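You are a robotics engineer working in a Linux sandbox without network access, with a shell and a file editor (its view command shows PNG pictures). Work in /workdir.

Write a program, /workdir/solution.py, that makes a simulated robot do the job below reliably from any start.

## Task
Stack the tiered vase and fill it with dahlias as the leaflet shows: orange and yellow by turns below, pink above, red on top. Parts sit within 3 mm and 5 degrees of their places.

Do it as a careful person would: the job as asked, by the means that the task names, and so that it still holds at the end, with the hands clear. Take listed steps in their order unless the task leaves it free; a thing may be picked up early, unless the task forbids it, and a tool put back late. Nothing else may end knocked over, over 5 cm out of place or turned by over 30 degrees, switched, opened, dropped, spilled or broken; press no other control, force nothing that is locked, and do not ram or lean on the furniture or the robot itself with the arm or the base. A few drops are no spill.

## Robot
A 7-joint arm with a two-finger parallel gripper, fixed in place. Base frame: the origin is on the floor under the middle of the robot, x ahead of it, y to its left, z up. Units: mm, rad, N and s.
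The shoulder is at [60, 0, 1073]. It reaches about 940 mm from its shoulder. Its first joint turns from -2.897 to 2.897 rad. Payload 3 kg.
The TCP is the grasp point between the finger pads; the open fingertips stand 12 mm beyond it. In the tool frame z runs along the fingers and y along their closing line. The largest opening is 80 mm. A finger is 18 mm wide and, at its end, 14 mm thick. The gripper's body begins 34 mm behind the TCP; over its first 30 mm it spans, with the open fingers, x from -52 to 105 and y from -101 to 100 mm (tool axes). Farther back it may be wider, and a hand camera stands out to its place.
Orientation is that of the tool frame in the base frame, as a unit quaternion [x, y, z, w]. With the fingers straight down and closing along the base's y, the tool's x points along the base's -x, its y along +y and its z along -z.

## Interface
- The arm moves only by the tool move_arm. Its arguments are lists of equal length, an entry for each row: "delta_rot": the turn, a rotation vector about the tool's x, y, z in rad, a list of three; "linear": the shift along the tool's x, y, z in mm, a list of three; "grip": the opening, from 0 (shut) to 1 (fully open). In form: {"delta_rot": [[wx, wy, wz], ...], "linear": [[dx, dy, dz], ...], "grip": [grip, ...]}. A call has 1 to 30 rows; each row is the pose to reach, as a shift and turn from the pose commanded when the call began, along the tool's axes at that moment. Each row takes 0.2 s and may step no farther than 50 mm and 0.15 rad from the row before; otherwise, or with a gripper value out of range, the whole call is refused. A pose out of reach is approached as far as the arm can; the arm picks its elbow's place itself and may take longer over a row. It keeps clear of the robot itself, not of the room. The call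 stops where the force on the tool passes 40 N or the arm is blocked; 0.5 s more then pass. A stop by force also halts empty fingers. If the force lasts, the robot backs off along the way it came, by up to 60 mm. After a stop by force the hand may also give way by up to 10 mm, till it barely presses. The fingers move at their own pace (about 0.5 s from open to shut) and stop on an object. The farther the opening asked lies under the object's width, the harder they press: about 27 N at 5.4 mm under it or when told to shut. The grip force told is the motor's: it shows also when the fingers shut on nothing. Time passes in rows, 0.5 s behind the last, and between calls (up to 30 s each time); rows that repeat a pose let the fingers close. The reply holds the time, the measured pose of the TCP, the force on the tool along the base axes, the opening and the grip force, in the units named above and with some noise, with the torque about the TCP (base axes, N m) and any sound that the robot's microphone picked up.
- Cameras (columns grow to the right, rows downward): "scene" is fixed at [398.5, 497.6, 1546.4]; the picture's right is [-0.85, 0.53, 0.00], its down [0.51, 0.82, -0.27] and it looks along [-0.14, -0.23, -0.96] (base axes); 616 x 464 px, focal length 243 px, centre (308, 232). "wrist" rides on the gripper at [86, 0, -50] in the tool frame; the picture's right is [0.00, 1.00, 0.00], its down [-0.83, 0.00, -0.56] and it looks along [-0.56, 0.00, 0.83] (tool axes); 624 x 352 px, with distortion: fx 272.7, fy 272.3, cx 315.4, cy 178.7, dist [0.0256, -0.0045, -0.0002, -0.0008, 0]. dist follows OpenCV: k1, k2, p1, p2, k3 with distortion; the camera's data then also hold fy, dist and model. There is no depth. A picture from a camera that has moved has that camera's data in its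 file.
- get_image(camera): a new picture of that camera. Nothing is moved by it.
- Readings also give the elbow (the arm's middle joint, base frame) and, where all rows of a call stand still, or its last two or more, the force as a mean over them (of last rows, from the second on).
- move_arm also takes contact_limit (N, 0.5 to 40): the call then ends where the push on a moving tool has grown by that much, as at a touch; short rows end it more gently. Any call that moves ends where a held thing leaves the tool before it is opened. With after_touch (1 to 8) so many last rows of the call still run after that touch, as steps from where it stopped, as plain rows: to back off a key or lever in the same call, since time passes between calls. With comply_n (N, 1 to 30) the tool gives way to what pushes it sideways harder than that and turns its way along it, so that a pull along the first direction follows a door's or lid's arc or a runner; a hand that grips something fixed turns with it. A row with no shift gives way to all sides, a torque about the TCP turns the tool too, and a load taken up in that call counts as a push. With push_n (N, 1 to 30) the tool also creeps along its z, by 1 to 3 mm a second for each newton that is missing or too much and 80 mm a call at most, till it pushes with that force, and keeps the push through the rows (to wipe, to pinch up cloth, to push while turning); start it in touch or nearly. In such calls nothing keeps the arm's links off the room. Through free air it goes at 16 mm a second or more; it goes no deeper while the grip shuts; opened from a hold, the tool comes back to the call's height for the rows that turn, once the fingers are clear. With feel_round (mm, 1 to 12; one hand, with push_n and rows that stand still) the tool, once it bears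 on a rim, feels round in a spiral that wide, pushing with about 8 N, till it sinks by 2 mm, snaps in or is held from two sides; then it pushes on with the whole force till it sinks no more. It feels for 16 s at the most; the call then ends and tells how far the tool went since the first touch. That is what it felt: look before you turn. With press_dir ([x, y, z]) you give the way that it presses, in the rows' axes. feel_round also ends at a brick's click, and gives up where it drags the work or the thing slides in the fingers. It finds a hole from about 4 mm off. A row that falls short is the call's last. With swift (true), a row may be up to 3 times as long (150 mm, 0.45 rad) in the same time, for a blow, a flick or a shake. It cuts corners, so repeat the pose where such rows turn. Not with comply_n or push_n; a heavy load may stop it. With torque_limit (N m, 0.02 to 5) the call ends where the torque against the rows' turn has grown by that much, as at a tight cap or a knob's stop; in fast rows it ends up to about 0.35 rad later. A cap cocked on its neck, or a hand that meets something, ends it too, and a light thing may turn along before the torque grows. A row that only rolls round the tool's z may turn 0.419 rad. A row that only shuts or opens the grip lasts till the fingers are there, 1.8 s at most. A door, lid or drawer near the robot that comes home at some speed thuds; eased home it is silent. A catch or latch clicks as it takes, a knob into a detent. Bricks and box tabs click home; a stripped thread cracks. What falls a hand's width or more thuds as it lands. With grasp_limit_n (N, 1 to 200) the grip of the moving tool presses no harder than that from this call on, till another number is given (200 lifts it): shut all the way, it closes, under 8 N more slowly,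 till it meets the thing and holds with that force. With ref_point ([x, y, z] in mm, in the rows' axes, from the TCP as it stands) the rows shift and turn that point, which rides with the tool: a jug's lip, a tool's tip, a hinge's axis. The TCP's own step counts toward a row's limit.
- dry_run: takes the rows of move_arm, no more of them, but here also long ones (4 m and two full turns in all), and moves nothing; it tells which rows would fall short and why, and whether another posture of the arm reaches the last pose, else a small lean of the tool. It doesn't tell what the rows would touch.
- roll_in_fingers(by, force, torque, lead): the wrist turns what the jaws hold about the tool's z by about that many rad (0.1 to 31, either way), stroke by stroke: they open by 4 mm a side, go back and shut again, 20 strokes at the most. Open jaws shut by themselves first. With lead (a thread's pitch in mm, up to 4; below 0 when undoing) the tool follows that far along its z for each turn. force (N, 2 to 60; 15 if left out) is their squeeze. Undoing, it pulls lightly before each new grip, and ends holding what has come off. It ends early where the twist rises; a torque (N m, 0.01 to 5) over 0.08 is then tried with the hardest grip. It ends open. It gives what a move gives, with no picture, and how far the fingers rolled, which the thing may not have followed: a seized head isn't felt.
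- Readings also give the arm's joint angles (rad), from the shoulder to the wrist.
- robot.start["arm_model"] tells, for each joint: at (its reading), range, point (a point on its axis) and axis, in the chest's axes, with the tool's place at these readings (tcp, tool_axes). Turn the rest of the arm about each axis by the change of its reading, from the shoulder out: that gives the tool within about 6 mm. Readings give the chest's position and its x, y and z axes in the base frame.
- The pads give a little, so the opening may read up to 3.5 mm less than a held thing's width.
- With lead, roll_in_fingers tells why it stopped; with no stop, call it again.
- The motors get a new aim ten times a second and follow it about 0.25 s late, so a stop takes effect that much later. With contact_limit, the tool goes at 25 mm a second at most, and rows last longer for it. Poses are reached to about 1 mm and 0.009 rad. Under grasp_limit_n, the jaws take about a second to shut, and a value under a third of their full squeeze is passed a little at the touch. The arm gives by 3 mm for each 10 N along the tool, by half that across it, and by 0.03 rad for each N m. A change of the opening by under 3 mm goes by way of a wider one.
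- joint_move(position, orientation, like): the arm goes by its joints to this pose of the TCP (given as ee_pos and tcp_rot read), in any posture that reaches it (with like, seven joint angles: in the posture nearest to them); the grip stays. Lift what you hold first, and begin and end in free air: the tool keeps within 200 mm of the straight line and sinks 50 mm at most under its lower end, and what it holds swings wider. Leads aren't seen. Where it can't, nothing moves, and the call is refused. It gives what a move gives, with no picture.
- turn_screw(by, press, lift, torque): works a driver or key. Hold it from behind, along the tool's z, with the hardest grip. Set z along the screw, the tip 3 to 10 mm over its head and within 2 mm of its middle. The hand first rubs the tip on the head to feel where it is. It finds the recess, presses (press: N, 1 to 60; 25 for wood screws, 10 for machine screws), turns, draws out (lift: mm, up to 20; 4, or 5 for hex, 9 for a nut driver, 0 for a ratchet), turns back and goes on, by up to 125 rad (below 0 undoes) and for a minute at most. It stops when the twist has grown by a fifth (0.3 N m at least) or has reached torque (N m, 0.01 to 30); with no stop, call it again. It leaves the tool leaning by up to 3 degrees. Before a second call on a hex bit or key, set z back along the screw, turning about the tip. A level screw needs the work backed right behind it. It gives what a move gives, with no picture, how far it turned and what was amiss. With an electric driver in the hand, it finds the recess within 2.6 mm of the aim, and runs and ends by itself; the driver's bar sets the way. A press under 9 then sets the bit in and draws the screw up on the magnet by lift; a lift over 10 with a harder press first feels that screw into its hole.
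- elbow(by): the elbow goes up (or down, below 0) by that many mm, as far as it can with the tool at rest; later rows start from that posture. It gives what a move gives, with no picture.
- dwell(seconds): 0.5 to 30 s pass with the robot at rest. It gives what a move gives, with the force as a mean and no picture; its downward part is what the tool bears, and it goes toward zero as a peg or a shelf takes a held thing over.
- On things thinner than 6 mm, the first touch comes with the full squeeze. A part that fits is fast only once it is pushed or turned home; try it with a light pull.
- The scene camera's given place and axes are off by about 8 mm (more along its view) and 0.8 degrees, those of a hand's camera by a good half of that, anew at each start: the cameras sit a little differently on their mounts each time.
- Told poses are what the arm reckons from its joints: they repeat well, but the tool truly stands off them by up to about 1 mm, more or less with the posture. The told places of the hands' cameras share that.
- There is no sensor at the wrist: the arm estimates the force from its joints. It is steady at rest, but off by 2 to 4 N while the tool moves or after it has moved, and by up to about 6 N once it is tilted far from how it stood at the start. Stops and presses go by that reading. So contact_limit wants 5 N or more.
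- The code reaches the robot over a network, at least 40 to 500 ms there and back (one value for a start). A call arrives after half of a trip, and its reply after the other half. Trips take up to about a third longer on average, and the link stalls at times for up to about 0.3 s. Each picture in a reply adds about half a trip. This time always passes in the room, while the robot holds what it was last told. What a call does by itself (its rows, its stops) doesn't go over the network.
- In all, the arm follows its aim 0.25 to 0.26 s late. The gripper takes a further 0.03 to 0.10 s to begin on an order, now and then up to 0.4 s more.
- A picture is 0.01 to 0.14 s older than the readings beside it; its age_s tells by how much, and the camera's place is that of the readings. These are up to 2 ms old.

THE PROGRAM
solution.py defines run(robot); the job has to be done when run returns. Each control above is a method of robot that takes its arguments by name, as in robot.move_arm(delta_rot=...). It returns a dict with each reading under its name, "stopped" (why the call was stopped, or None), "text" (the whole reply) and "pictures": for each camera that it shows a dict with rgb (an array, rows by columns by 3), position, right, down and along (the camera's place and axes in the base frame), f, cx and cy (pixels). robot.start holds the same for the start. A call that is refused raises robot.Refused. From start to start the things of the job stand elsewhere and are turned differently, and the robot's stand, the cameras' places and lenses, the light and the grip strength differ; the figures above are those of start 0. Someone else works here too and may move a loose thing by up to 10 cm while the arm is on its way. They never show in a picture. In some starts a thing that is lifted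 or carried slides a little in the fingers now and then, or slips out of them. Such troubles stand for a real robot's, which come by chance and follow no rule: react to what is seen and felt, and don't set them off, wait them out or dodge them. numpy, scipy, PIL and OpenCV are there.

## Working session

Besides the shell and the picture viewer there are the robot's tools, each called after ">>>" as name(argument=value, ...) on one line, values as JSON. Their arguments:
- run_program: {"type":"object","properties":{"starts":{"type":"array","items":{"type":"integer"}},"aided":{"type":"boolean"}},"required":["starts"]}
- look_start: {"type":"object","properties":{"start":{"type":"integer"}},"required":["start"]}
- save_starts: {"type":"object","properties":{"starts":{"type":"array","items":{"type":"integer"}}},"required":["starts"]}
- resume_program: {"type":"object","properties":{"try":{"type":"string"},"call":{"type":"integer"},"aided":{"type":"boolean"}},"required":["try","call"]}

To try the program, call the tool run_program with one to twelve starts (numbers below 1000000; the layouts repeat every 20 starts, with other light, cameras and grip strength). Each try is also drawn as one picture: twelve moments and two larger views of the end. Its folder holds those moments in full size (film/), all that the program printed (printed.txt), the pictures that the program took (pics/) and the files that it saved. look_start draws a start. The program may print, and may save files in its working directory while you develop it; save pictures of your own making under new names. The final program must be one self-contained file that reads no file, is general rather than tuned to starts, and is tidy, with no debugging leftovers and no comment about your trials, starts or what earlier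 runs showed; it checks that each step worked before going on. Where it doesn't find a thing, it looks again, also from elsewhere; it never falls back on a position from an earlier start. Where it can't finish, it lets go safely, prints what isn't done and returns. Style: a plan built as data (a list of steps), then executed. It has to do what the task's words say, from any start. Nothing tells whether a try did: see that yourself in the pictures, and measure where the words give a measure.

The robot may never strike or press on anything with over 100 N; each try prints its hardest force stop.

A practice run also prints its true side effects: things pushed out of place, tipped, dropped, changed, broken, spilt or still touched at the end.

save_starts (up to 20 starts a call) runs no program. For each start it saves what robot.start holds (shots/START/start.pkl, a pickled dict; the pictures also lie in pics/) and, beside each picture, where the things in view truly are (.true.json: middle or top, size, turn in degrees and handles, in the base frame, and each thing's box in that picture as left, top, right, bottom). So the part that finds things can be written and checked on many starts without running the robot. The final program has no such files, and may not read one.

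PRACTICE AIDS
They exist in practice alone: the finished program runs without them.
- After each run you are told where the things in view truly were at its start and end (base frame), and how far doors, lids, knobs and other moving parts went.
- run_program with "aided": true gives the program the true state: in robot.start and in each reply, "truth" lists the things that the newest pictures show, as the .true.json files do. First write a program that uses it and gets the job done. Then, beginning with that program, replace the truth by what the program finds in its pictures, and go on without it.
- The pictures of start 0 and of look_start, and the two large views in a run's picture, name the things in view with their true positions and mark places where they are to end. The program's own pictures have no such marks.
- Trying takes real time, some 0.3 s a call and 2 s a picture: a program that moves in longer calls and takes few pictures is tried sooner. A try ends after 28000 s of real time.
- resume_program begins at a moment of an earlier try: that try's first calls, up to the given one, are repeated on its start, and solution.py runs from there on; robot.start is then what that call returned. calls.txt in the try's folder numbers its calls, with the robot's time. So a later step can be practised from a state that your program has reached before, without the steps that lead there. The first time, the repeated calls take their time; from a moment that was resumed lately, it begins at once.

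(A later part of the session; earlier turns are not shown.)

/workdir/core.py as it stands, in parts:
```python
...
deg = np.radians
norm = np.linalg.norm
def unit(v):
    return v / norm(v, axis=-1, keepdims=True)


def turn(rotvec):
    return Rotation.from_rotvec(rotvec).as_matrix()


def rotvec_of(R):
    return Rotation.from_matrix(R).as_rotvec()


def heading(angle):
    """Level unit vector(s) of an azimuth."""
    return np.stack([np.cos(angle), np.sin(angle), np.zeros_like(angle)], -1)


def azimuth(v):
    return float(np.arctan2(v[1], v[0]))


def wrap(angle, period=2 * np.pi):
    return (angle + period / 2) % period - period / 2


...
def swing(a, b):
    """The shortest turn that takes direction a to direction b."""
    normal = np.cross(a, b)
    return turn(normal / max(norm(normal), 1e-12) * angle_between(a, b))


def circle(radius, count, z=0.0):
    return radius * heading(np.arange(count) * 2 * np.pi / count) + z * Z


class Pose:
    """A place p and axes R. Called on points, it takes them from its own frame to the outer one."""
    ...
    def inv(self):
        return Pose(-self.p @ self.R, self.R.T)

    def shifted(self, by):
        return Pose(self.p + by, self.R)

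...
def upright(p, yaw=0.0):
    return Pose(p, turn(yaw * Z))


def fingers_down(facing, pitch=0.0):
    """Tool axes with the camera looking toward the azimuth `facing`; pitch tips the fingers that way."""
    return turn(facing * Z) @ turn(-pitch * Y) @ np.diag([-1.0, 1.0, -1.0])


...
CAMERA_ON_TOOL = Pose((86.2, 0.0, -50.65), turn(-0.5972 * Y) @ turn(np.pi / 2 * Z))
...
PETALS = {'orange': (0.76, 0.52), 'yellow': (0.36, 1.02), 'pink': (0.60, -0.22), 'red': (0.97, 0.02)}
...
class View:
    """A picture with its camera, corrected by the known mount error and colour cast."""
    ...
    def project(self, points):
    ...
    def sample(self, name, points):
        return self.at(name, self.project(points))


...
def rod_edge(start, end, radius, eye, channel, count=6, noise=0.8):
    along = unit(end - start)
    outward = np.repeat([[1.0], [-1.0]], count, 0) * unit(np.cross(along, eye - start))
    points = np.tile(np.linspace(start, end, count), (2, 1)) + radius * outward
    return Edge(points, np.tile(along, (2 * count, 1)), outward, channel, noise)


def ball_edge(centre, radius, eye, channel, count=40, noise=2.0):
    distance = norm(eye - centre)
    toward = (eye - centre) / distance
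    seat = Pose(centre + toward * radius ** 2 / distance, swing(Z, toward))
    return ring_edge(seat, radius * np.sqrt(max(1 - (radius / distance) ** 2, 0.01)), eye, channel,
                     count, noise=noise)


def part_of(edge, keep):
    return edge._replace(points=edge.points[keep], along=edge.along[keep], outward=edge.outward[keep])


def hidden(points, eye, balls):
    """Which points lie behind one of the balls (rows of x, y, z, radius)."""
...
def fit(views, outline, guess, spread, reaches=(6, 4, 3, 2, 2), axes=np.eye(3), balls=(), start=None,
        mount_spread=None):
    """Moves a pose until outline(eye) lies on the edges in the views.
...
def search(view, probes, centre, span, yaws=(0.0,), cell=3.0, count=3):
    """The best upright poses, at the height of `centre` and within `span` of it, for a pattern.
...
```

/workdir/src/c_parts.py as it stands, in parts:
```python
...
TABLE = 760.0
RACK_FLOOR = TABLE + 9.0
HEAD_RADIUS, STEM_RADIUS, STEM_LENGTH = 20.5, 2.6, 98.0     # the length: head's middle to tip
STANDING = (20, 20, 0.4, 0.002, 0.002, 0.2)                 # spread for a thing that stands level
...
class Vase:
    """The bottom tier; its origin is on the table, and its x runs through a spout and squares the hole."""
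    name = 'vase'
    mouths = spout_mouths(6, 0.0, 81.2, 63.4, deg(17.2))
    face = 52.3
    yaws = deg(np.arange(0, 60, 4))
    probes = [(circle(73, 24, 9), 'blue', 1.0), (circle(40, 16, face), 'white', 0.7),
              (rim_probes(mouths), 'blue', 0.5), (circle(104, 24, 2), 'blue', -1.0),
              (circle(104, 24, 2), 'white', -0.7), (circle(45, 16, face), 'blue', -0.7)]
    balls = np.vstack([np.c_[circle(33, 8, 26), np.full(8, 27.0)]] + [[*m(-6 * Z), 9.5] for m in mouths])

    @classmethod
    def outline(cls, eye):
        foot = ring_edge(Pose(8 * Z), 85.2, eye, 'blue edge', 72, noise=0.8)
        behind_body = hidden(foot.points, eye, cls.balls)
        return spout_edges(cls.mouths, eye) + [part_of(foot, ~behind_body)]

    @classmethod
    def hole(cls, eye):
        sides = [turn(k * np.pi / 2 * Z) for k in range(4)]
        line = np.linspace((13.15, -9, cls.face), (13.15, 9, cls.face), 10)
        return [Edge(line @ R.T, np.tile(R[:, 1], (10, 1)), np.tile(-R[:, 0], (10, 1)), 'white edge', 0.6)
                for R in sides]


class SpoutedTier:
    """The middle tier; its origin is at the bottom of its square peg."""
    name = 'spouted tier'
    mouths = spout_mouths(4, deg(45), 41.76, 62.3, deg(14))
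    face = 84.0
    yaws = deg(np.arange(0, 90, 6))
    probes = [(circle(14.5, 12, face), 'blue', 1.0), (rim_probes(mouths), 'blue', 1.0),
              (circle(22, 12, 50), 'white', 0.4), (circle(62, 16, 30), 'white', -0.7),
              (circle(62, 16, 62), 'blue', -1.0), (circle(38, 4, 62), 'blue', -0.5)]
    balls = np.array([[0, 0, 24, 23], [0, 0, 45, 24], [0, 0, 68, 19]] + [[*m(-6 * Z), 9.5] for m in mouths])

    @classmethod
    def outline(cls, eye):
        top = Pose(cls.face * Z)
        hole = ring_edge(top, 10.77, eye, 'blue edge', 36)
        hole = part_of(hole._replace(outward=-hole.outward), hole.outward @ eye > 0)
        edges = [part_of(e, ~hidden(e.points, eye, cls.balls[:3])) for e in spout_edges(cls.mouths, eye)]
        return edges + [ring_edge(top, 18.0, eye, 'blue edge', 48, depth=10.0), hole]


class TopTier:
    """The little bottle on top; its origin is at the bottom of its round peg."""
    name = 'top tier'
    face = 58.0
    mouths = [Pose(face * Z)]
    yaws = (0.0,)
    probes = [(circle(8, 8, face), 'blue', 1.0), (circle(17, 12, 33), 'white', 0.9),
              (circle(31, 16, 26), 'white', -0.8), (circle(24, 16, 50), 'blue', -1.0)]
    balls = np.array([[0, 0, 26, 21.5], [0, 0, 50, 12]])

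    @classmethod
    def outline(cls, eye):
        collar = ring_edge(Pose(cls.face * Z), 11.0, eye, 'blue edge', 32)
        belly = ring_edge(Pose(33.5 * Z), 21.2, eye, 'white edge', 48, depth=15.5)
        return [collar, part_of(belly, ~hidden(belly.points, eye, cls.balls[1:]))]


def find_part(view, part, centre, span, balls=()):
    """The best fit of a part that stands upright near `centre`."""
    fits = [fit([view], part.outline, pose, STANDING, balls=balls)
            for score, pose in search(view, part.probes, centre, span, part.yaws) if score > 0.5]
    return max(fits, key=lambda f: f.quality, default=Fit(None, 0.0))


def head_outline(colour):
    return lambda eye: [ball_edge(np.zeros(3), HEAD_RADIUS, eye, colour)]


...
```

```bash
cd /workdir && python - <<'EOF'
s=open('src/c_parts.py').read()
i=s.index("def head_outline(colour):")
s=s[:i]+'''class Dahlia:
    """A flower of one colour; its origin is in the middle of its head, and its stem runs down z."""
    width, squeeze = 40.0, 12.0
    tip = -STEM_LENGTH * Z
    balls = np.array([[0, 0, 0, HEAD_RADIUS]] + [[0, 0, -s, 4] for s in range(24, 99, 7)], float)
    disc = np.vstack([circle(7, 6), circle(14, 12)])

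    def __init__(self, colour):
        self.colour, self.name = colour, colour + ' dahlia'
        self.probes = [(self.disc, colour, 1.0), (circle(30, 16), colour, -0.8)]

    def head(self, eye):
        return [ball_edge(np.zeros(3), HEAD_RADIUS - 0.6, eye, self.colour)]

    def held_head(self, eye):
        edge = ball_edge(np.zeros(3), HEAD_RADIUS, eye, self.colour, 60, 3.0)
        return [part_of(edge, edge.outward[:, 2] < -0.3)]

    def held_outline(self, eye):
        end = ball_edge(self.tip + STEM_RADIUS * Z, STEM_RADIUS, eye, 'green edge', 20, 0.7)
        stem = rod_edge(-36 * Z, self.tip + 4 * Z, STEM_RADIUS, eye, 'green edge', 14)
        return self.held_head(eye) + [stem, part_of(end, end.outward[:, 2] < -0.25)]


DAHLIAS = {colour: Dahlia(colour) for colour in PETALS}


def find_heads(view, dahlia, centre, span, leeway=3.0):
    """The places of the heads of one colour that lie near the height of `centre`."""
    heads = []
    for score, pose in search(view, dahlia.probes, centre, span, count=6):
        if score > 0.6:
            head = fit([view], dahlia.head, pose, (15, 15, leeway, 1e-3, 1e-3, 1e-3), (7, 5, 4, 3))
            if head.quality > 0.8:
                heads.append(head.pose.p)
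    return heads


def held_dahlia(view, dahlia, guess):
    """Measures a dahlia in the fingers; `guess` is where it would be had it not slid."""
    axes = view.tool.R
    head = fit([view], dahlia.held_head, guess, (1.5, 0.5, 6, 1e-3, 1e-3, 1e-3), (24, 12, 6), axes)
    leans = [turn(axes @ (across, along, 0.0)) for across in deg(np.arange(-24, 24.1, 0.6))
             for along in deg(np.arange(-45, 45.1, 1.5))]
    downs = -np.array(leans) @ guess.axis
    sides = 5.5 * unit(np.cross(downs, view.camera.p - head.pose.p))[:, None]

    def green(first, last, aside=0.0):
        line = head.pose.p + downs[:, None] * np.linspace(first, last, 7)[:, None]
        return view.sample('green', line + aside).mean(-1)

    end = STEM_LENGTH
    score = (green(45, 85) + green(end - 12, end - 2) - green(end + 4, end + 14)
             - 0.3 * (green(50, end, sides) + green(50, end, -sides)) + 0.3 * (downs @ -guess.axis - 1))
    start = Pose(head.pose.p, leans[score.argmax()] @ guess.R)
    return fit([view], dahlia.held_outline, guess, (1.0, 0.5, 6, 0.3, 0.5, 1e-3), (5, 3, 2, 2), axes, start=start)

'''
s=s.replace('''    face = 52.3
''','''    face = 52.3
    socket = face - 12.0
''').replace('''    face = 84.0
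''','''    face = 84.0
    socket = face - 10.0
    grip_height, width, squeeze = 74.0, 36.0, 25.0
    tip = np.zeros(3)
''').replace('''    face = 58.0
''','''    face = 58.0
    grip_height, width, squeeze = 28.0, 42.0, 20.0
    tip = np.zeros(3)
''').replace("""    def outline(cls, eye):
        collar =""","""    def outline(cls, eye):
        collar =""")
open('src/c_parts.py','w').write(s)
EOF
cat > src/d_arm.py <<'EOF'

# ----------------------------------------------------------------------------- the arm

SHOULDER = np.array([60.0, 0.0, 1073.0])
FULL_OPENING = 80.0
ROW_TIME = 0.2
FINGERS_DOWN = fingers_down(0.0)


class Trouble(Exception):
    """A step did not go as it should."""


def hand_boxes(opening):
    """The hand as boxes (low corner, high corner) in the tool frame."""
    half = opening / 2
    boxes = [((-30, -101, -105), (30, 101, -34)), ((62, -24, -100), (108, 24, -34)),
             ((28, -24, -100), (65, 24, -50)), ((-52, -22, -90), (-28, 22, -40)),
             ((-55, -55, -330), (55, 55, -100)),
             ((-10, half, -8), (10, half + 15, 12)), ((-10, -half - 15, -8), (10, -half, 12)),
             ((-11, half, -34), (11, half + 28, -8)), ((-11, -half - 28, -34), (11, -half, -8))]
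    return np.array(boxes, float)


def hand_corners(tool, opening):
    boxes = hand_boxes(opening)
    picks = np.array([[i, j, k] for i in (0, 1) for j in (0, 1) for k in (0, 1)])
    return tool(boxes[:, picks, [0, 1, 2]].reshape(-1, 3))


def hand_clearance(tool, opening, balls):
    """The least distance between the hand and the balls."""
    if not len(balls):
        return np.inf
    boxes = hand_boxes(opening)
    centres = tool.inv()(balls[:, :3])[:, None]
    outside = np.maximum(boxes[:, 0] - centres, centres - boxes[:, 1])
    distance = norm(np.maximum(outside, 0), axis=-1) + np.minimum(outside.max(-1), 0)
    return float((distance - balls[:, 3:]).min())


def wrist_roll(tool):
    """How far the last joint is from the middle of its range, near enough."""
    level = swing(tool.axis, -Z) @ tool.R
    return wrap(azimuth(-level[:, 0]) - azimuth(tool.p - SHOULDER) - deg(45))


def strain(tool):
    """Zero for a pose well within the arm's reach and the wrist's range; it grows by mm beyond."""
    flange = tool(-205 * Z) - SHOULDER
    along = flange @ tool.axis
    wrist = np.hypot(along, norm(flange - along * tool.axis) - 88)
    return max(0.0, wrist - 690) + 100 * max(0.0, abs(wrist_roll(tool)) - deg(140))


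def rows_between(start, goal, speed):
    """Poses along a straight line that starts and ends softly, turning the way the wrist can."""
    spin = wrist_roll(goal) - wrist_roll(start) + wrap(azimuth(goal.p - SHOULDER) - azimuth(start.p - SHOULDER))
    rest = rotvec_of(goal.R @ (turn(spin * Z) @ start.R).T)
    steps = max(norm(goal.p - start.p) / (speed * ROW_TIME), (abs(spin) + norm(rest)) / 0.135)
    pace = np.ones(int(np.ceil(steps)) + 1)
    pace[[0, -1]] = 0.5
    return [Pose(start.p + t * (goal.p - start.p), turn(t * rest) @ turn(t * spin * Z) @ start.R)
            for t in np.cumsum(pace) / pace.sum()]


class Arm:
    """The robot's controls in terms of tool poses in the base frame."""

    def __init__(self, robot):
        self.robot = robot
        self.opening = FULL_OPENING
        self.mount, self.cast = Pose(), np.zeros(2)
        self.note(robot.start)

    def note(self, reply):
        self.reply = reply
        self.tool = Pose(reply['ee_pos'], Rotation.from_quat(reply['tcp_rot']).as_matrix())
        self.gap = reply['finger_gap']

    def send(self, rows, **options):
        """Runs the rows; returns False if the robot stopped them."""
        while rows:
            steps = [self.tool.inv() @ row for row in rows[:20]]
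            self.note(self.robot.move_arm(
                delta_rot=[rotvec_of(step.R).tolist() for step in steps],
                linear=[step.p.tolist() for step in steps],
                grip=[self.opening / FULL_OPENING] * len(steps), **options))
            if self.reply['stopped']:
                log('STOP', self.reply['stopped'], self.tool.p, self.reply['wrist_force'], self.gap)  #DEV
                return False
            if norm(self.tool.p - rows[len(steps) - 1].p) > 8:
                log('SHORT', self.tool.p, rows[len(steps) - 1].p, self.reply['joint angles'])  #DEV
                return False
            rows = rows[20:]
        return True

    def go(self, *goals, speed=200.0):
        """Moves through free air."""
        rows = []
        for goal in goals:
            rows += rows_between(rows[-1] if rows else self.tool, goal, speed)
        if not self.send(rows):
            raise Trouble(f"the arm did not get to {np.rint(goals[-1].p)}: {self.reply['stopped']}")

    def feel(self, goal, speed, limit=6.0):
        """Moves slowly and stops at a touch; returns whether it got there untouched."""
        return self.send(rows_between(self.tool, goal, speed), contact_limit=limit)

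    def open(self, opening):
        self.opening = min(opening, FULL_OPENING)
        self.send([self.tool] * 2)

    def shut(self, force):
        self.opening = 0.0
        self.send([self.tool] * 5, grasp_limit_n=force)

    def raise_elbow(self):
        """Brings the elbow back over the line from shoulder to hand if it has wandered aside."""
        across = unit(np.cross(Z, self.tool.p - SHOULDER))
        if abs((self.reply['elbow'] - SHOULDER) @ across) > 70:
            log('elbow', self.reply['elbow'], self.reply['joint angles'])  #DEV
            self.note(self.robot.elbow(by=150))
            log('   ->', self.reply['elbow'], self.reply['joint angles'])  #DEV

    def look(self):
        view = View(self.robot.get_image(camera='wrist')['pictures']['wrist'], self.mount, self.cast)
        self.tool = view.tool
        return view


def viewpoint(target, facing, pitch, distance):
    """The tool pose from which the camera sees the target clear of the fingers."""
    R = fingers_down(facing, pitch)
    sight = CAMERA_ON_TOOL(distance * unit(np.array([0.0, -0.13, 1.0])))
    return Pose(target - R @ sight, R)

EOF
cat > src/e_job.py <<'EOF'

# ----------------------------------------------------------------------------- the job

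Thing = namedtuple('Thing', 'kind pose')
Step = namedtuple('Step', 'action kind host spout', defaults=(None, None, 0))

PLAN = [
    Step('survey'),
    Step('stack', SpoutedTier, Vase),
    Step('stack', TopTier, SpoutedTier),
    *[Step('plant', DAHLIAS[colour], Vase, spout) for spout, colour in enumerate(['orange', 'yellow'] * 3)],
    *[Step('plant', DAHLIAS['pink'], SpoutedTier, spout) for spout in range(4)],
    Step('plant', DAHLIAS['red'], TopTier),
]
BORE_DEPTH = {Vase: 45.0, SpoutedTier: 45.0, TopTier: 55.0}
HEAD_IN_RACK = 869.0
ROLLS = deg(np.arange(0, 360, 10))


def balls_of(things):
    rows = [np.c_[thing.pose(thing.kind.balls[:, :3]), thing.kind.balls[:, 3]] for thing in things]
    return np.vstack(rows) if rows else np.zeros((0, 4))


class Job:
    """What is known of the table, and the actions of the plan."""

    def __init__(self, robot):
        self.arm = Arm(robot)
        self.vase = None            # the vase's pose
        self.back = None            # level direction across the table, toward the leaflet
        self.placed = {}            # step -> the part it put in, with its pose on the vase
        self.loose = []             # the parts that wait on the table
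        self.held = None            # the part in the fingers, with its pose in the tool frame

    # -- what stands where

    def pose_of(self, tier):
        if tier is Vase:
            return self.vase
        return self.vase @ next(thing.pose for thing in self.placed.values() if thing.kind is tier)

    def built(self):
        return [Thing(Vase, self.vase)] + [Thing(t.kind, self.vase @ t.pose) for t in self.placed.values()]

    def obstacles(self, but=None):
        things = self.loose + (self.built() if self.vase else [])
        return balls_of([thing for thing in things if thing is not but])

    def in_the_way(self):
        """Balls that stand for the fingers and what they hold."""
        half = self.arm.gap / 2
        fingers = [[*self.arm.tool((0, side * (half + y), z)), radius] for side in (-1, 1)
                   for y, z, radius in ((7, 3, 14), (14, -14, 17), (28, -30, 20))]
        held = [Thing(self.held.kind, self.arm.tool @ self.held.pose)] if self.held else []
        return np.vstack([fingers, balls_of(held)])

    def clearance(self, tool, opening, balls):
        """Room round the hand: to the balls, the table, and the leaflet that leans behind the vase."""
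        corners = hand_corners(tool, opening)
        heights = corners[:, 2] - TABLE
        leaflet = 105 + 0.5 * heights - (corners - self.vase.p) @ self.back
        return min(hand_clearance(tool, opening, balls), heights.min() + 8, 0.9 * leaflet.min())

    def merit(self, tools, opening, balls):
        """How good a sequence of tool poses is, in mm of room."""
        room = min(self.clearance(tool, opening, balls) for tool in tools)
        return min(room, 12 + 0.15 * room, 18) - max(map(strain, tools)) - abs(wrist_roll(tools[0]))

    # -- getting about

    def travel(self, goal):
        """Goes up, across above everything on the way, and down to the goal."""
        start, balls = self.arm.tool, self.obstacles()
        way = (goal.p - start.p)[:2]
        share = np.clip((balls[:, :2] - start.p[:2]) @ way / max(way @ way, 1.0), 0, 1)
        aside = norm(balls[:, :2] - start.p[:2] - share[:, None] * way, axis=-1)
        tops = balls[:, 2] + balls[:, 3]
        height = tops[aside < 160].max(initial=HEAD_IN_RACK + HEAD_RADIUS) + 45
        if self.held:
            hang = norm(self.held.pose(self.held.kind.tip))
            height = max(height, tops[aside < 90].max(initial=TABLE + 45) + hang + 20)
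        if not self.held and max(start.p[2], goal.p[2]) > height:
            height = max(height, min(start.p[2], goal.p[2]))
        stops = [start.shifted((height - start.p[2]) * Z)] if height > start.p[2] + 2 else []
        if height > goal.p[2] + 2:
            above = goal.shifted((height - goal.p[2]) * Z)
            stops.append(above if strain(above) < 10 else Pose(above.p, swing(goal.axis, -Z) @ goal.R))
        self.arm.go(*stops, goal)

    def look_at(self, target, facing, pitch, distance):
        self.travel(viewpoint(target, facing, pitch, distance))
        return self.arm.look()

    # -- the survey

    def survey(self, step):
        self.find_vase()
        self.calibrate()
        self.take_stock()

    def find_vase(self):
        """Looks where the scene camera suggests, and failing that all round."""
        scene = View(self.arm.robot.get_image(camera='scene')['pictures']['scene'])
        middle = SHOULDER * (1, 1, 0) + TABLE * Z
        spots = [pose.p for _, pose in search(scene, Vase.probes, middle, 800, cell=8, count=1)
                 if 400 < norm(pose.p - middle) < 750]
        for spot in spots + list(middle + 560 * heading(deg([20, 65, -25, 110, -70]))):
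            facing = azimuth(spot - SHOULDER)
            view = self.look_at(spot - 30 * heading(facing), facing, deg(-10), 410)
            found = find_part(view, Vase, spot, 350)
            if found.quality > 0.45:
                self.vase, self.back = found.pose, heading(facing)
                self.loose = []
                self.spot_parts(view, spot, 450)
                self.square_up()
                return
        raise Trouble('the vase is not to be seen')

    def square_up(self):
        """Takes the table's direction from the row in which the parts are laid out."""
        places = np.array([thing.pose.p[:2] for thing in self.loose]).reshape(-1, 2)
        if len(places) > 1 and np.ptp(places, axis=0).max() > 280:
            across = np.r_[np.linalg.svd(places - places.mean(0))[2][1], 0.0]
            self.back = across * np.sign(across @ (self.vase.p - SHOULDER))

    def calibrate(self):
        """Finds the camera's true place on the hand, and its white, from views round the vase."""
        views = [self.look_at(self.vase(20 * Z), azimuth(self.back) + deg(facing), deg(pitch), distance)
                 for facing, pitch, distance in ((-65, 0, 240), (0, -25, 230), (0, 12, 260), (75, 0, 240))]
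        found = fit(views, Vase.outline, self.vase, STANDING, (16, 12, 10, 8, 6, 4, 3, 2, 2),
                    mount_spread=(5, 5, 7, 0.008, 0.008, 0.008))
        if found.quality < 0.75:
            raise Trouble('the views of the vase do not agree')
        self.arm.mount = views[0].told.inv() @ views[0].camera
        turns = [found.pose @ upright(0 * Z, deg(60 * k)) for k in range(6)]
        holes = [fit(views, Vase.hole, pose, np.full(6, 1e-3), (2,)).quality for pose in turns[:3]]
        right = np.cross(self.back, Z)
        self.vase = max(turns[int(np.argmax(holes))::3], key=lambda pose: pose.R[:, 0] @ right)
        glaze = [view.chroma[tuple(np.rint(view.project(self.vase(circle(38, 24, Vase.face)))).astype(int).T[::-1])]
                 for view in views]
        self.arm.cast = self.arm.cast + 0.7 * np.median(glaze, axis=(0, 1))
        log('calib', found.quality, self.vase.p, np.degrees(azimuth(self.vase.R[:, 0])), self.arm.mount.p, np.degrees(rotvec_of(self.arm.mount.R)), holes, self.arm.cast)  #DEV

    def wanted(self):
        return [step.kind for step in PLAN if step.kind and step not in self.placed]

    def spot_parts(self, view, centre, span):
        """Adds the parts that the view shows to the stock."""
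        for kind in set(self.wanted()):
            if isinstance(kind, Dahlia):
                poses = [Pose(p) for p in find_heads(view, kind, np.r_[centre[:2], HEAD_IN_RACK], span)]
            else:
                found = find_part(view, kind, np.r_[centre[:2], RACK_FLOOR], span)
                poses = [found.pose] if found.quality > 0.65 else []
            for pose in poses:
                if norm((pose.p - self.vase.p)[:2]) > 125:
                    self.loose = [t for t in self.loose if norm((t.pose.p - pose.p)[:2]) > 30] + [Thing(kind, pose)]

    def take_stock(self):
        """Looks over the table on both sides of the vase till all parts that are wanted are seen."""
        self.loose = []
        places = [(280, -50, 0), (-280, -50, 0), (420, -40, 20), (-420, -40, -20), (150, -90, -30), (-150, -90, 30)]
        for count, (right, back, facing) in enumerate(places, 1):
            centre = self.vase.p + right * np.cross(self.back, Z) + back * self.back + 40 * Z
            self.spot_parts(self.look_at(centre, azimuth(self.back) + deg(facing), deg(-15), 310), centre, 330)
            kinds = [thing.kind for thing in self.loose]
            if count > 1 and all(kinds.count(kind) >= self.wanted().count(kind) for kind in self.wanted()):
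                break
        if not self.placed:
            self.square_up()
        log('stock', count, np.degrees(azimuth(self.back)), [(t.kind.name[:3], t.pose.p.round().tolist()) for t in self.loose])  #DEV

    # -- picking up

    def refind(self, view, thing):
        """The pose of a loose part in a close view of it."""
        kind = thing.kind
        if isinstance(kind, Dahlia):
            heads = find_heads(view, kind, np.r_[thing.pose.p[:2], HEAD_IN_RACK], 25, 0.5)
            return Pose(heads[0]) if heads else None
        found = find_part(view, kind, np.r_[thing.pose.p[:2], RACK_FLOOR], 25, self.in_the_way())
        log('refind', kind.name, found.quality)  #DEV
        if found.quality < 0.6:
            return None
        yaw = azimuth(thing.pose.R[:, 0])
        return upright(found.pose.p, yaw + wrap(azimuth(found.pose.R[:, 0]) - yaw, np.pi / 2) * (kind is SpoutedTier))

    def pick(self, kind, grips):
        """Takes a part of that kind by the best of the grips (tool poses in the part's frame)."""
        opening = kind.width + 16
        options = [(self.merit([thing.pose @ grip], opening, self.obstacles(but=thing)), thing, grip)
                   for thing in self.loose if thing.kind is kind for grip in grips]
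        if not options:
            raise Trouble(f'no {kind.name} is to be seen')
        merit, thing, grip = max(options, key=lambda option: option[0])
        log('pick', kind.name, thing.pose.p, 'merit', merit, 'roll', np.degrees(wrist_roll(thing.pose @ grip)))  #DEV
        rise = max(65.0, HEAD_IN_RACK + 45 - (thing.pose @ grip).p[2]) * Z
        self.arm.opening = opening
        self.travel((thing.pose @ grip).shifted(rise))
        self.arm.raise_elbow()
        self.loose.remove(thing)
        for lift in (rise, 0.45 * rise):
            pose = self.refind(self.arm.look(), thing)
            if pose is None:
                raise Trouble(f'the {kind.name} is no longer where it was')
            log('  seen', pose.p, pose.p - thing.pose.p)  #DEV
            thing = Thing(kind, pose)
            if lift is rise:
                self.arm.go((pose @ grip).shifted(rise), speed=60)
            if not self.arm.feel((pose @ grip).shifted(0.45 * rise * (lift is rise)), 25, 8):
                raise Trouble(f'the hand met something on its way down to the {kind.name}')
        self.arm.shut(kind.squeeze)
        log('  grip', self.arm.gap, self.arm.tool.inv()(pose.p), self.arm.reply['wrist_force'])  #DEV
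        if abs(self.arm.gap - kind.width) > 4:
            raise Trouble(f'the fingers did not close on the {kind.name}')
        seen = self.arm.tool.inv() @ pose
        self.held = Thing(kind, Pose(seen.p * (1, 0, 1), seen.R))
        self.arm.go(self.arm.tool.shifted(45 * Z), speed=50)

    # -- putting in

    def track_vase(self, view):
        balls = np.vstack([self.in_the_way(), balls_of(self.built()[1:])])
        found = fit([view], Vase.outline, self.vase, (3, 3, 0.3, 0.002, 0.002, 0.03), (5, 3, 2, 2), balls=balls)
        log('  vase', found.quality, found.pose.p - self.vase.p, np.degrees(rotvec_of(self.vase.R.T @ found.pose.R))[2])  #DEV
        if found.quality < 0.5:
            raise Trouble('the vase is not where it was')
        self.vase = found.pose

    def track_tier(self, view, tier):
        if tier is Vase:
            return self.vase
        balls = np.vstack([self.in_the_way(), balls_of([t for t in self.built()[1:] if t.kind is not tier])])
        found = fit([view], tier.outline, self.pose_of(tier), (0.7, 0.7, 0.3, 0.003, 0.003, 0.03), (4, 3, 2), balls=balls)
        log('  tier', found.quality, found.pose.p - self.pose_of(tier).p, np.degrees(rotvec_of(self.pose_of(tier).R.T @ found.pose.R))[2])  #DEV
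        if found.quality < 0.4:
            raise Trouble(f'the {tier.name} is not in its place')
        return found.pose

    def measure_held(self, view):
        kind, guess = self.held.kind, view.tool @ self.held.pose
        if isinstance(kind, Dahlia):
            found = held_dahlia(view, kind, guess)
        else:
            found = fit([view], kind.outline, guess, (0.7, 0.3, 0.7, 0.004, 0.01, 0.02), (8, 5, 3, 2), view.tool.R)
        pose = view.tool.inv() @ found.pose
        log('  held', found.quality, pose.p, 'tip', pose(kind.tip), 'turn', np.degrees(rotvec_of(pose.R @ self.held.pose.R.T)), self.arm.gap)  #DEV
        if found.quality < 0.3:
            raise Trouble(f'the {kind.name} cannot be made out in the fingers')
        return pose

    def insert(self, host, seat, depth):
        """Steers the held part to `seat` (its final pose in the host's frame), from `depth` above it."""
        def goal(height):
            return host_pose @ seat @ Pose(height * Z) @ grip.inv()

        host_pose, grip = self.pose_of(host), self.held.pose
        self.travel(goal(depth + 16))
        for _ in range(4):
            view = self.arm.look()
            grip = self.measure_held(view)
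            self.track_vase(view)
            host_pose = self.track_tier(view, host)
            miss = (host_pose @ seat).inv()((view.tool @ grip)(self.held.kind.tip)) - self.held.kind.tip
            log('  miss', miss - depth * Z)  #DEV
            if norm(miss[:2]) < 0.7 and miss[2] < depth + 6:
                break
            self.arm.go(goal(depth + 4), speed=40)
        free = self.arm.feel(goal(-1.0), 8)
        view = self.arm.look()
        left = (host_pose @ seat).inv()((view.tool @ grip).p)
        log('  in', free, left, 'depth', depth - left[2], self.arm.reply['wrist_force'], self.arm.reply['joint angles'])  #DEV
        self.arm.open(self.held.kind.width + 12)
        kind, self.held = self.held.kind, None
        self.arm.go(self.arm.tool.shifted(60 * (host_pose @ seat).axis), speed=80)
        self.arm.look()
        return Thing(kind, self.vase.inv() @ host_pose @ seat @ Pose(left[2] * Z))

    def stack(self, step):
        kind, host = step.kind, step.host
        rolls = ROLLS[::9] if kind is SpoutedTier else ROLLS
        self.pick(kind, [Pose(kind.grip_height * Z, fingers_down(roll)) for roll in rolls])
        seats = [upright(host.socket * Z, roll) for roll in rolls]
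        tools = [self.pose_of(host) @ seat @ self.held.pose.inv() for seat in seats]
        merits = [self.merit([tool], kind.width + 12, balls_of(self.loose)) for tool in tools]
        self.placed[step] = self.insert(host, seats[int(np.argmax(merits))], host.face - host.socket)

    def best_seat(self, step, grip):
        """The roll of a dahlia in its spout that leaves the hand most room; returns (merit, seat)."""
        mouth, depth = step.host.mouths[step.spout], BORE_DEPTH[step.host]
        host, balls = self.pose_of(step.host), self.obstacles()
        others = balls[norm(balls[:, :3] - host(mouth.p), axis=-1) > 12 + balls[:, 3] * (step.host is TopTier)]
        options = []
        for roll in ROLLS:
            seat = mouth @ upright((STEM_LENGTH - min(depth, 34)) * Z, roll)
            tools = [host @ seat @ Pose(height * Z) @ grip.inv() for height in (0, 34 + 16)]
            blind = hidden((host @ mouth)(circle(8, 6)), tools[1](CAMERA_ON_TOOL.p), others).mean()
            options.append((self.merit(tools, 52, balls) - 20 * blind, mouth @ upright((STEM_LENGTH - depth) * Z, roll)))
        return max(options, key=lambda option: option[0])

    def plant(self, step):
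        pitches = deg([0, 8, 16])
        merits = [self.best_seat(step, Pose(R=fingers_down(0, -pitch)).inv())[0] - 25 * pitch for pitch in pitches]
        pitch = pitches[int(np.argmax(merits))]
        log('plant', step.kind.name, step.host.name, step.spout, np.array(merits))  #DEV
        self.pick(step.kind, [Pose(R=fingers_down(roll, -pitch)) for roll in ROLLS])
        merit, seat = self.best_seat(step, self.held.pose)
        self.placed[step] = self.insert(step.host, seat, BORE_DEPTH[step.host])


def run(robot):
    job = Job(robot)
    for step in PLAN:
        getattr(job, step.action)(step)
EOF
cat > src/z_dev.py <<'EOF'


# ---- development wrapper
import pickle as _pickle, traceback as _tb
_LOG = []
_N = [0]
def log(*a):
    def f(x):
        if isinstance(x, (float, np.floating)): return f'{x:.2f}'
        if isinstance(x, np.ndarray): return str(np.round(x.astype(float), 2).tolist())
        return str(x)
    _LOG.append(f'{_N[0]:3d} ' + ' '.join(map(f, a)))
class _Rec:
    def __init__(s, robot):
        s._r = robot; s.start = robot.start; s.Refused = robot.Refused; s.calls = []
    def __getattr__(s, name):
        def call(**kw):
            r = getattr(s._r, name)(**kw); _N[0] += 1
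            s.calls.append((name, kw, r))
            t = r.get('text') or ''
            for line in t.splitlines():
                if 'sound' in line or 'hear' in line: log('SOUND', line)
            return r
        return call
_run = run
def run(robot):
    rec = _Rec(robot)
    try:
        _run(rec)
    except Exception:
        log(_tb.format_exc()); print(_tb.format_exc()[-400:])
    open('log.txt', 'w').write('\n'.join(_LOG) + '\n')
    _pickle.dump((rec.start, rec.calls), open('rec.pkl', 'wb'))
EOF
cat > build.py <<'EOF'
import sys,re
mode=sys.argv[1] if len(sys.argv)>1 else 'dev'
src=''.join(open(f'src/{n}.py').read() for n in ('a_geo','b_see','c_parts','d_arm','e_job'))
dev=src+open('src/z_dev.py').read()
open('core.py','w').write(dev)
final=''.join(l for l in src.splitlines(True) if not l.rstrip().endswith('#DEV'))
open('solution.py','w').write(dev if mode=='dev' else final)
compile(open('solution.py').read(),'solution.py','exec')
print(mode,len(final.splitlines()),'lines')
EOF
python build.py && cat > t4.py <<'EOF'
from core import *
import pickle,time
np.set_printoptions(precision=2,suppress=True,linewidth=200)
p,R,cast=pickle.load(open('tmp/mounts.pkl','rb'))[0]
o=pickle.load(open('runs/005_start0/ex.pkl','rb'))
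for t,r,l in o:
    if t in('fl_lift','fl_lift2','fl_lift3'):
        v=View(r['pictures']['wrist'],Pose(p,R),cast*.7); t0=time.time()
        f=held_dahlia(v,DAHLIAS['yellow'],v.tool@Pose(R=FINGERS_DOWN))
        q=v.tool.inv()@f.pose
        print(t,f.quality,q.p,q(Dahlia.tip),time.time()-t0, v.tool.p,l['ee_pos'])
EOF
python t4.py
```

```text
dev 894 lines
fl_lift 0.9655172413793104 [-0.14  0.12 -1.44] [ 2.57 -1.75 96.5 ] 0.13782358169555664 [605.92 453.76 929.34] [606.4, 453.3, 929.5]
fl_lift2 0.9482758620689655 [ 0.01  0.05 -1.78] [ 2.97 -1.62 96.16] 0.11885833740234375 [ 605.91  454.45 1000.13] [605.8, 454.7, 1000.2]
fl_lift3 0.9137931034482759 [-0.39  0.05 -2.69] [ 3.24 -1.51 95.23] 0.12314271926879883 [ 419.51  400.22 1299.86] [420.0, 400.4, 1299.3]
```

>>> run_program(starts=[0], aided=true)

```text
start 0: the program ran to its end; ended at 480 s after 258 calls; force stops 0; side effects: dahlia on the floor; picture: runs/008_start0/film.png
truly, at the start (base frame, mm): tiered vase middle [283.0, 561.0, 793.0], turned -9.0 degrees; spouted tier middle [58.0, 517.0, 811.0], turned 5.0 degrees; top tier middle [462.0, 465.0, 798.0], turned 5.0 degrees; orange dahlia middle [531.0, 534.0, 829.0], turned 5.0 degrees; yellow dahlia middle [-139.0, 470.0, 829.0], turned 5.0 degrees; orange dahlia middle [-82.0, 566.0, 829.0], turned 5.0 degrees; yellow dahlia middle [606.0, 454.0, 829.0], turned 5.0 degrees; orange dahlia middle [672.0, 460.0, 829.0], turned 5.0 degrees; yellow dahlia middle [-148.0, 560.0, 829.0], turned 5.0 degrees; pink dahlia middle [-16.0, 572.0, 829.0], turned 5.0 degrees; pink dahlia middle [-72.0, 480.0, 829.0], turned 5.0 degrees; pink dahlia middle [662.0, 546.0, 829.0], turned 5.0 degrees; pink dahlia middle [539.0, 444.0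, 829.0], turned 5.0 degrees; red dahlia middle [598.0, 544.0, 829.0], turned 5.0 degrees
truly, at the end (base frame, mm): tiered vase middle [283.0, 561.0, 793.0], turned -9.0 degrees; spouted tier middle [283.0, 561.0, 842.0], turned -99.0 degrees; top tier middle [283.0, 561.0, 903.0], turned 96.0 degrees; yellow dahlia middle [197.0, 575.0, 835.0], turned -25.0 degrees; orange dahlia middle [369.0, 548.0, 835.0], turned 5.0 degrees; yellow dahlia middle [314.0, 480.0, 835.0], turned 82.0 degrees; orange dahlia middle [251.0, 643.0, 835.0], turned -65.0 degrees; yellow dahlia middle [338.0, 629.0, 835.0], turned -52.0 degrees; pink dahlia middle [325.0, 589.0, 881.0], turned -148.0 degrees; pink dahlia middle [254.0, 602.0, 881.0], turned -19.0 degrees; pink dahlia middle [662.0, 546.0, 829.0], turned 5.0 degrees; pink dahlia middle [313.0, 521.0, 881.0], turned 30.0 degrees; red dahlia middle [598.0, 544.0, 829.0], turned 5.0 degrees; short dahlia rack middle [560.0, 494.0, 781.0], turned 5.0 degrees; yellow tulip middle [664.0, 807.0, 782.0], turned 92.0 degrees; pink tulip middle [553.0, 792.0, 781.0], turned 97.0 degrees
   self.travel((thing.pose @ grip).shifted(rise))
    ~~~~~~~~~~~^^^^^^^^^^^^^^^^^^^^^^^^^^^^^^^^^^^
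  File "solution.py", line 684, in travel
    self.arm.go(*stops, goal)
    ~~~~~~~~~~~^^^^^^^^^^^^^^
  File "solution.py", line 562, in go
    raise Trouble(f"the arm did not get to {np.rint(goals[-1].p)}: {self.reply['stopped']}")
<run_path>.Trouble: the arm did not get to [664. 544. 933.]: None
```

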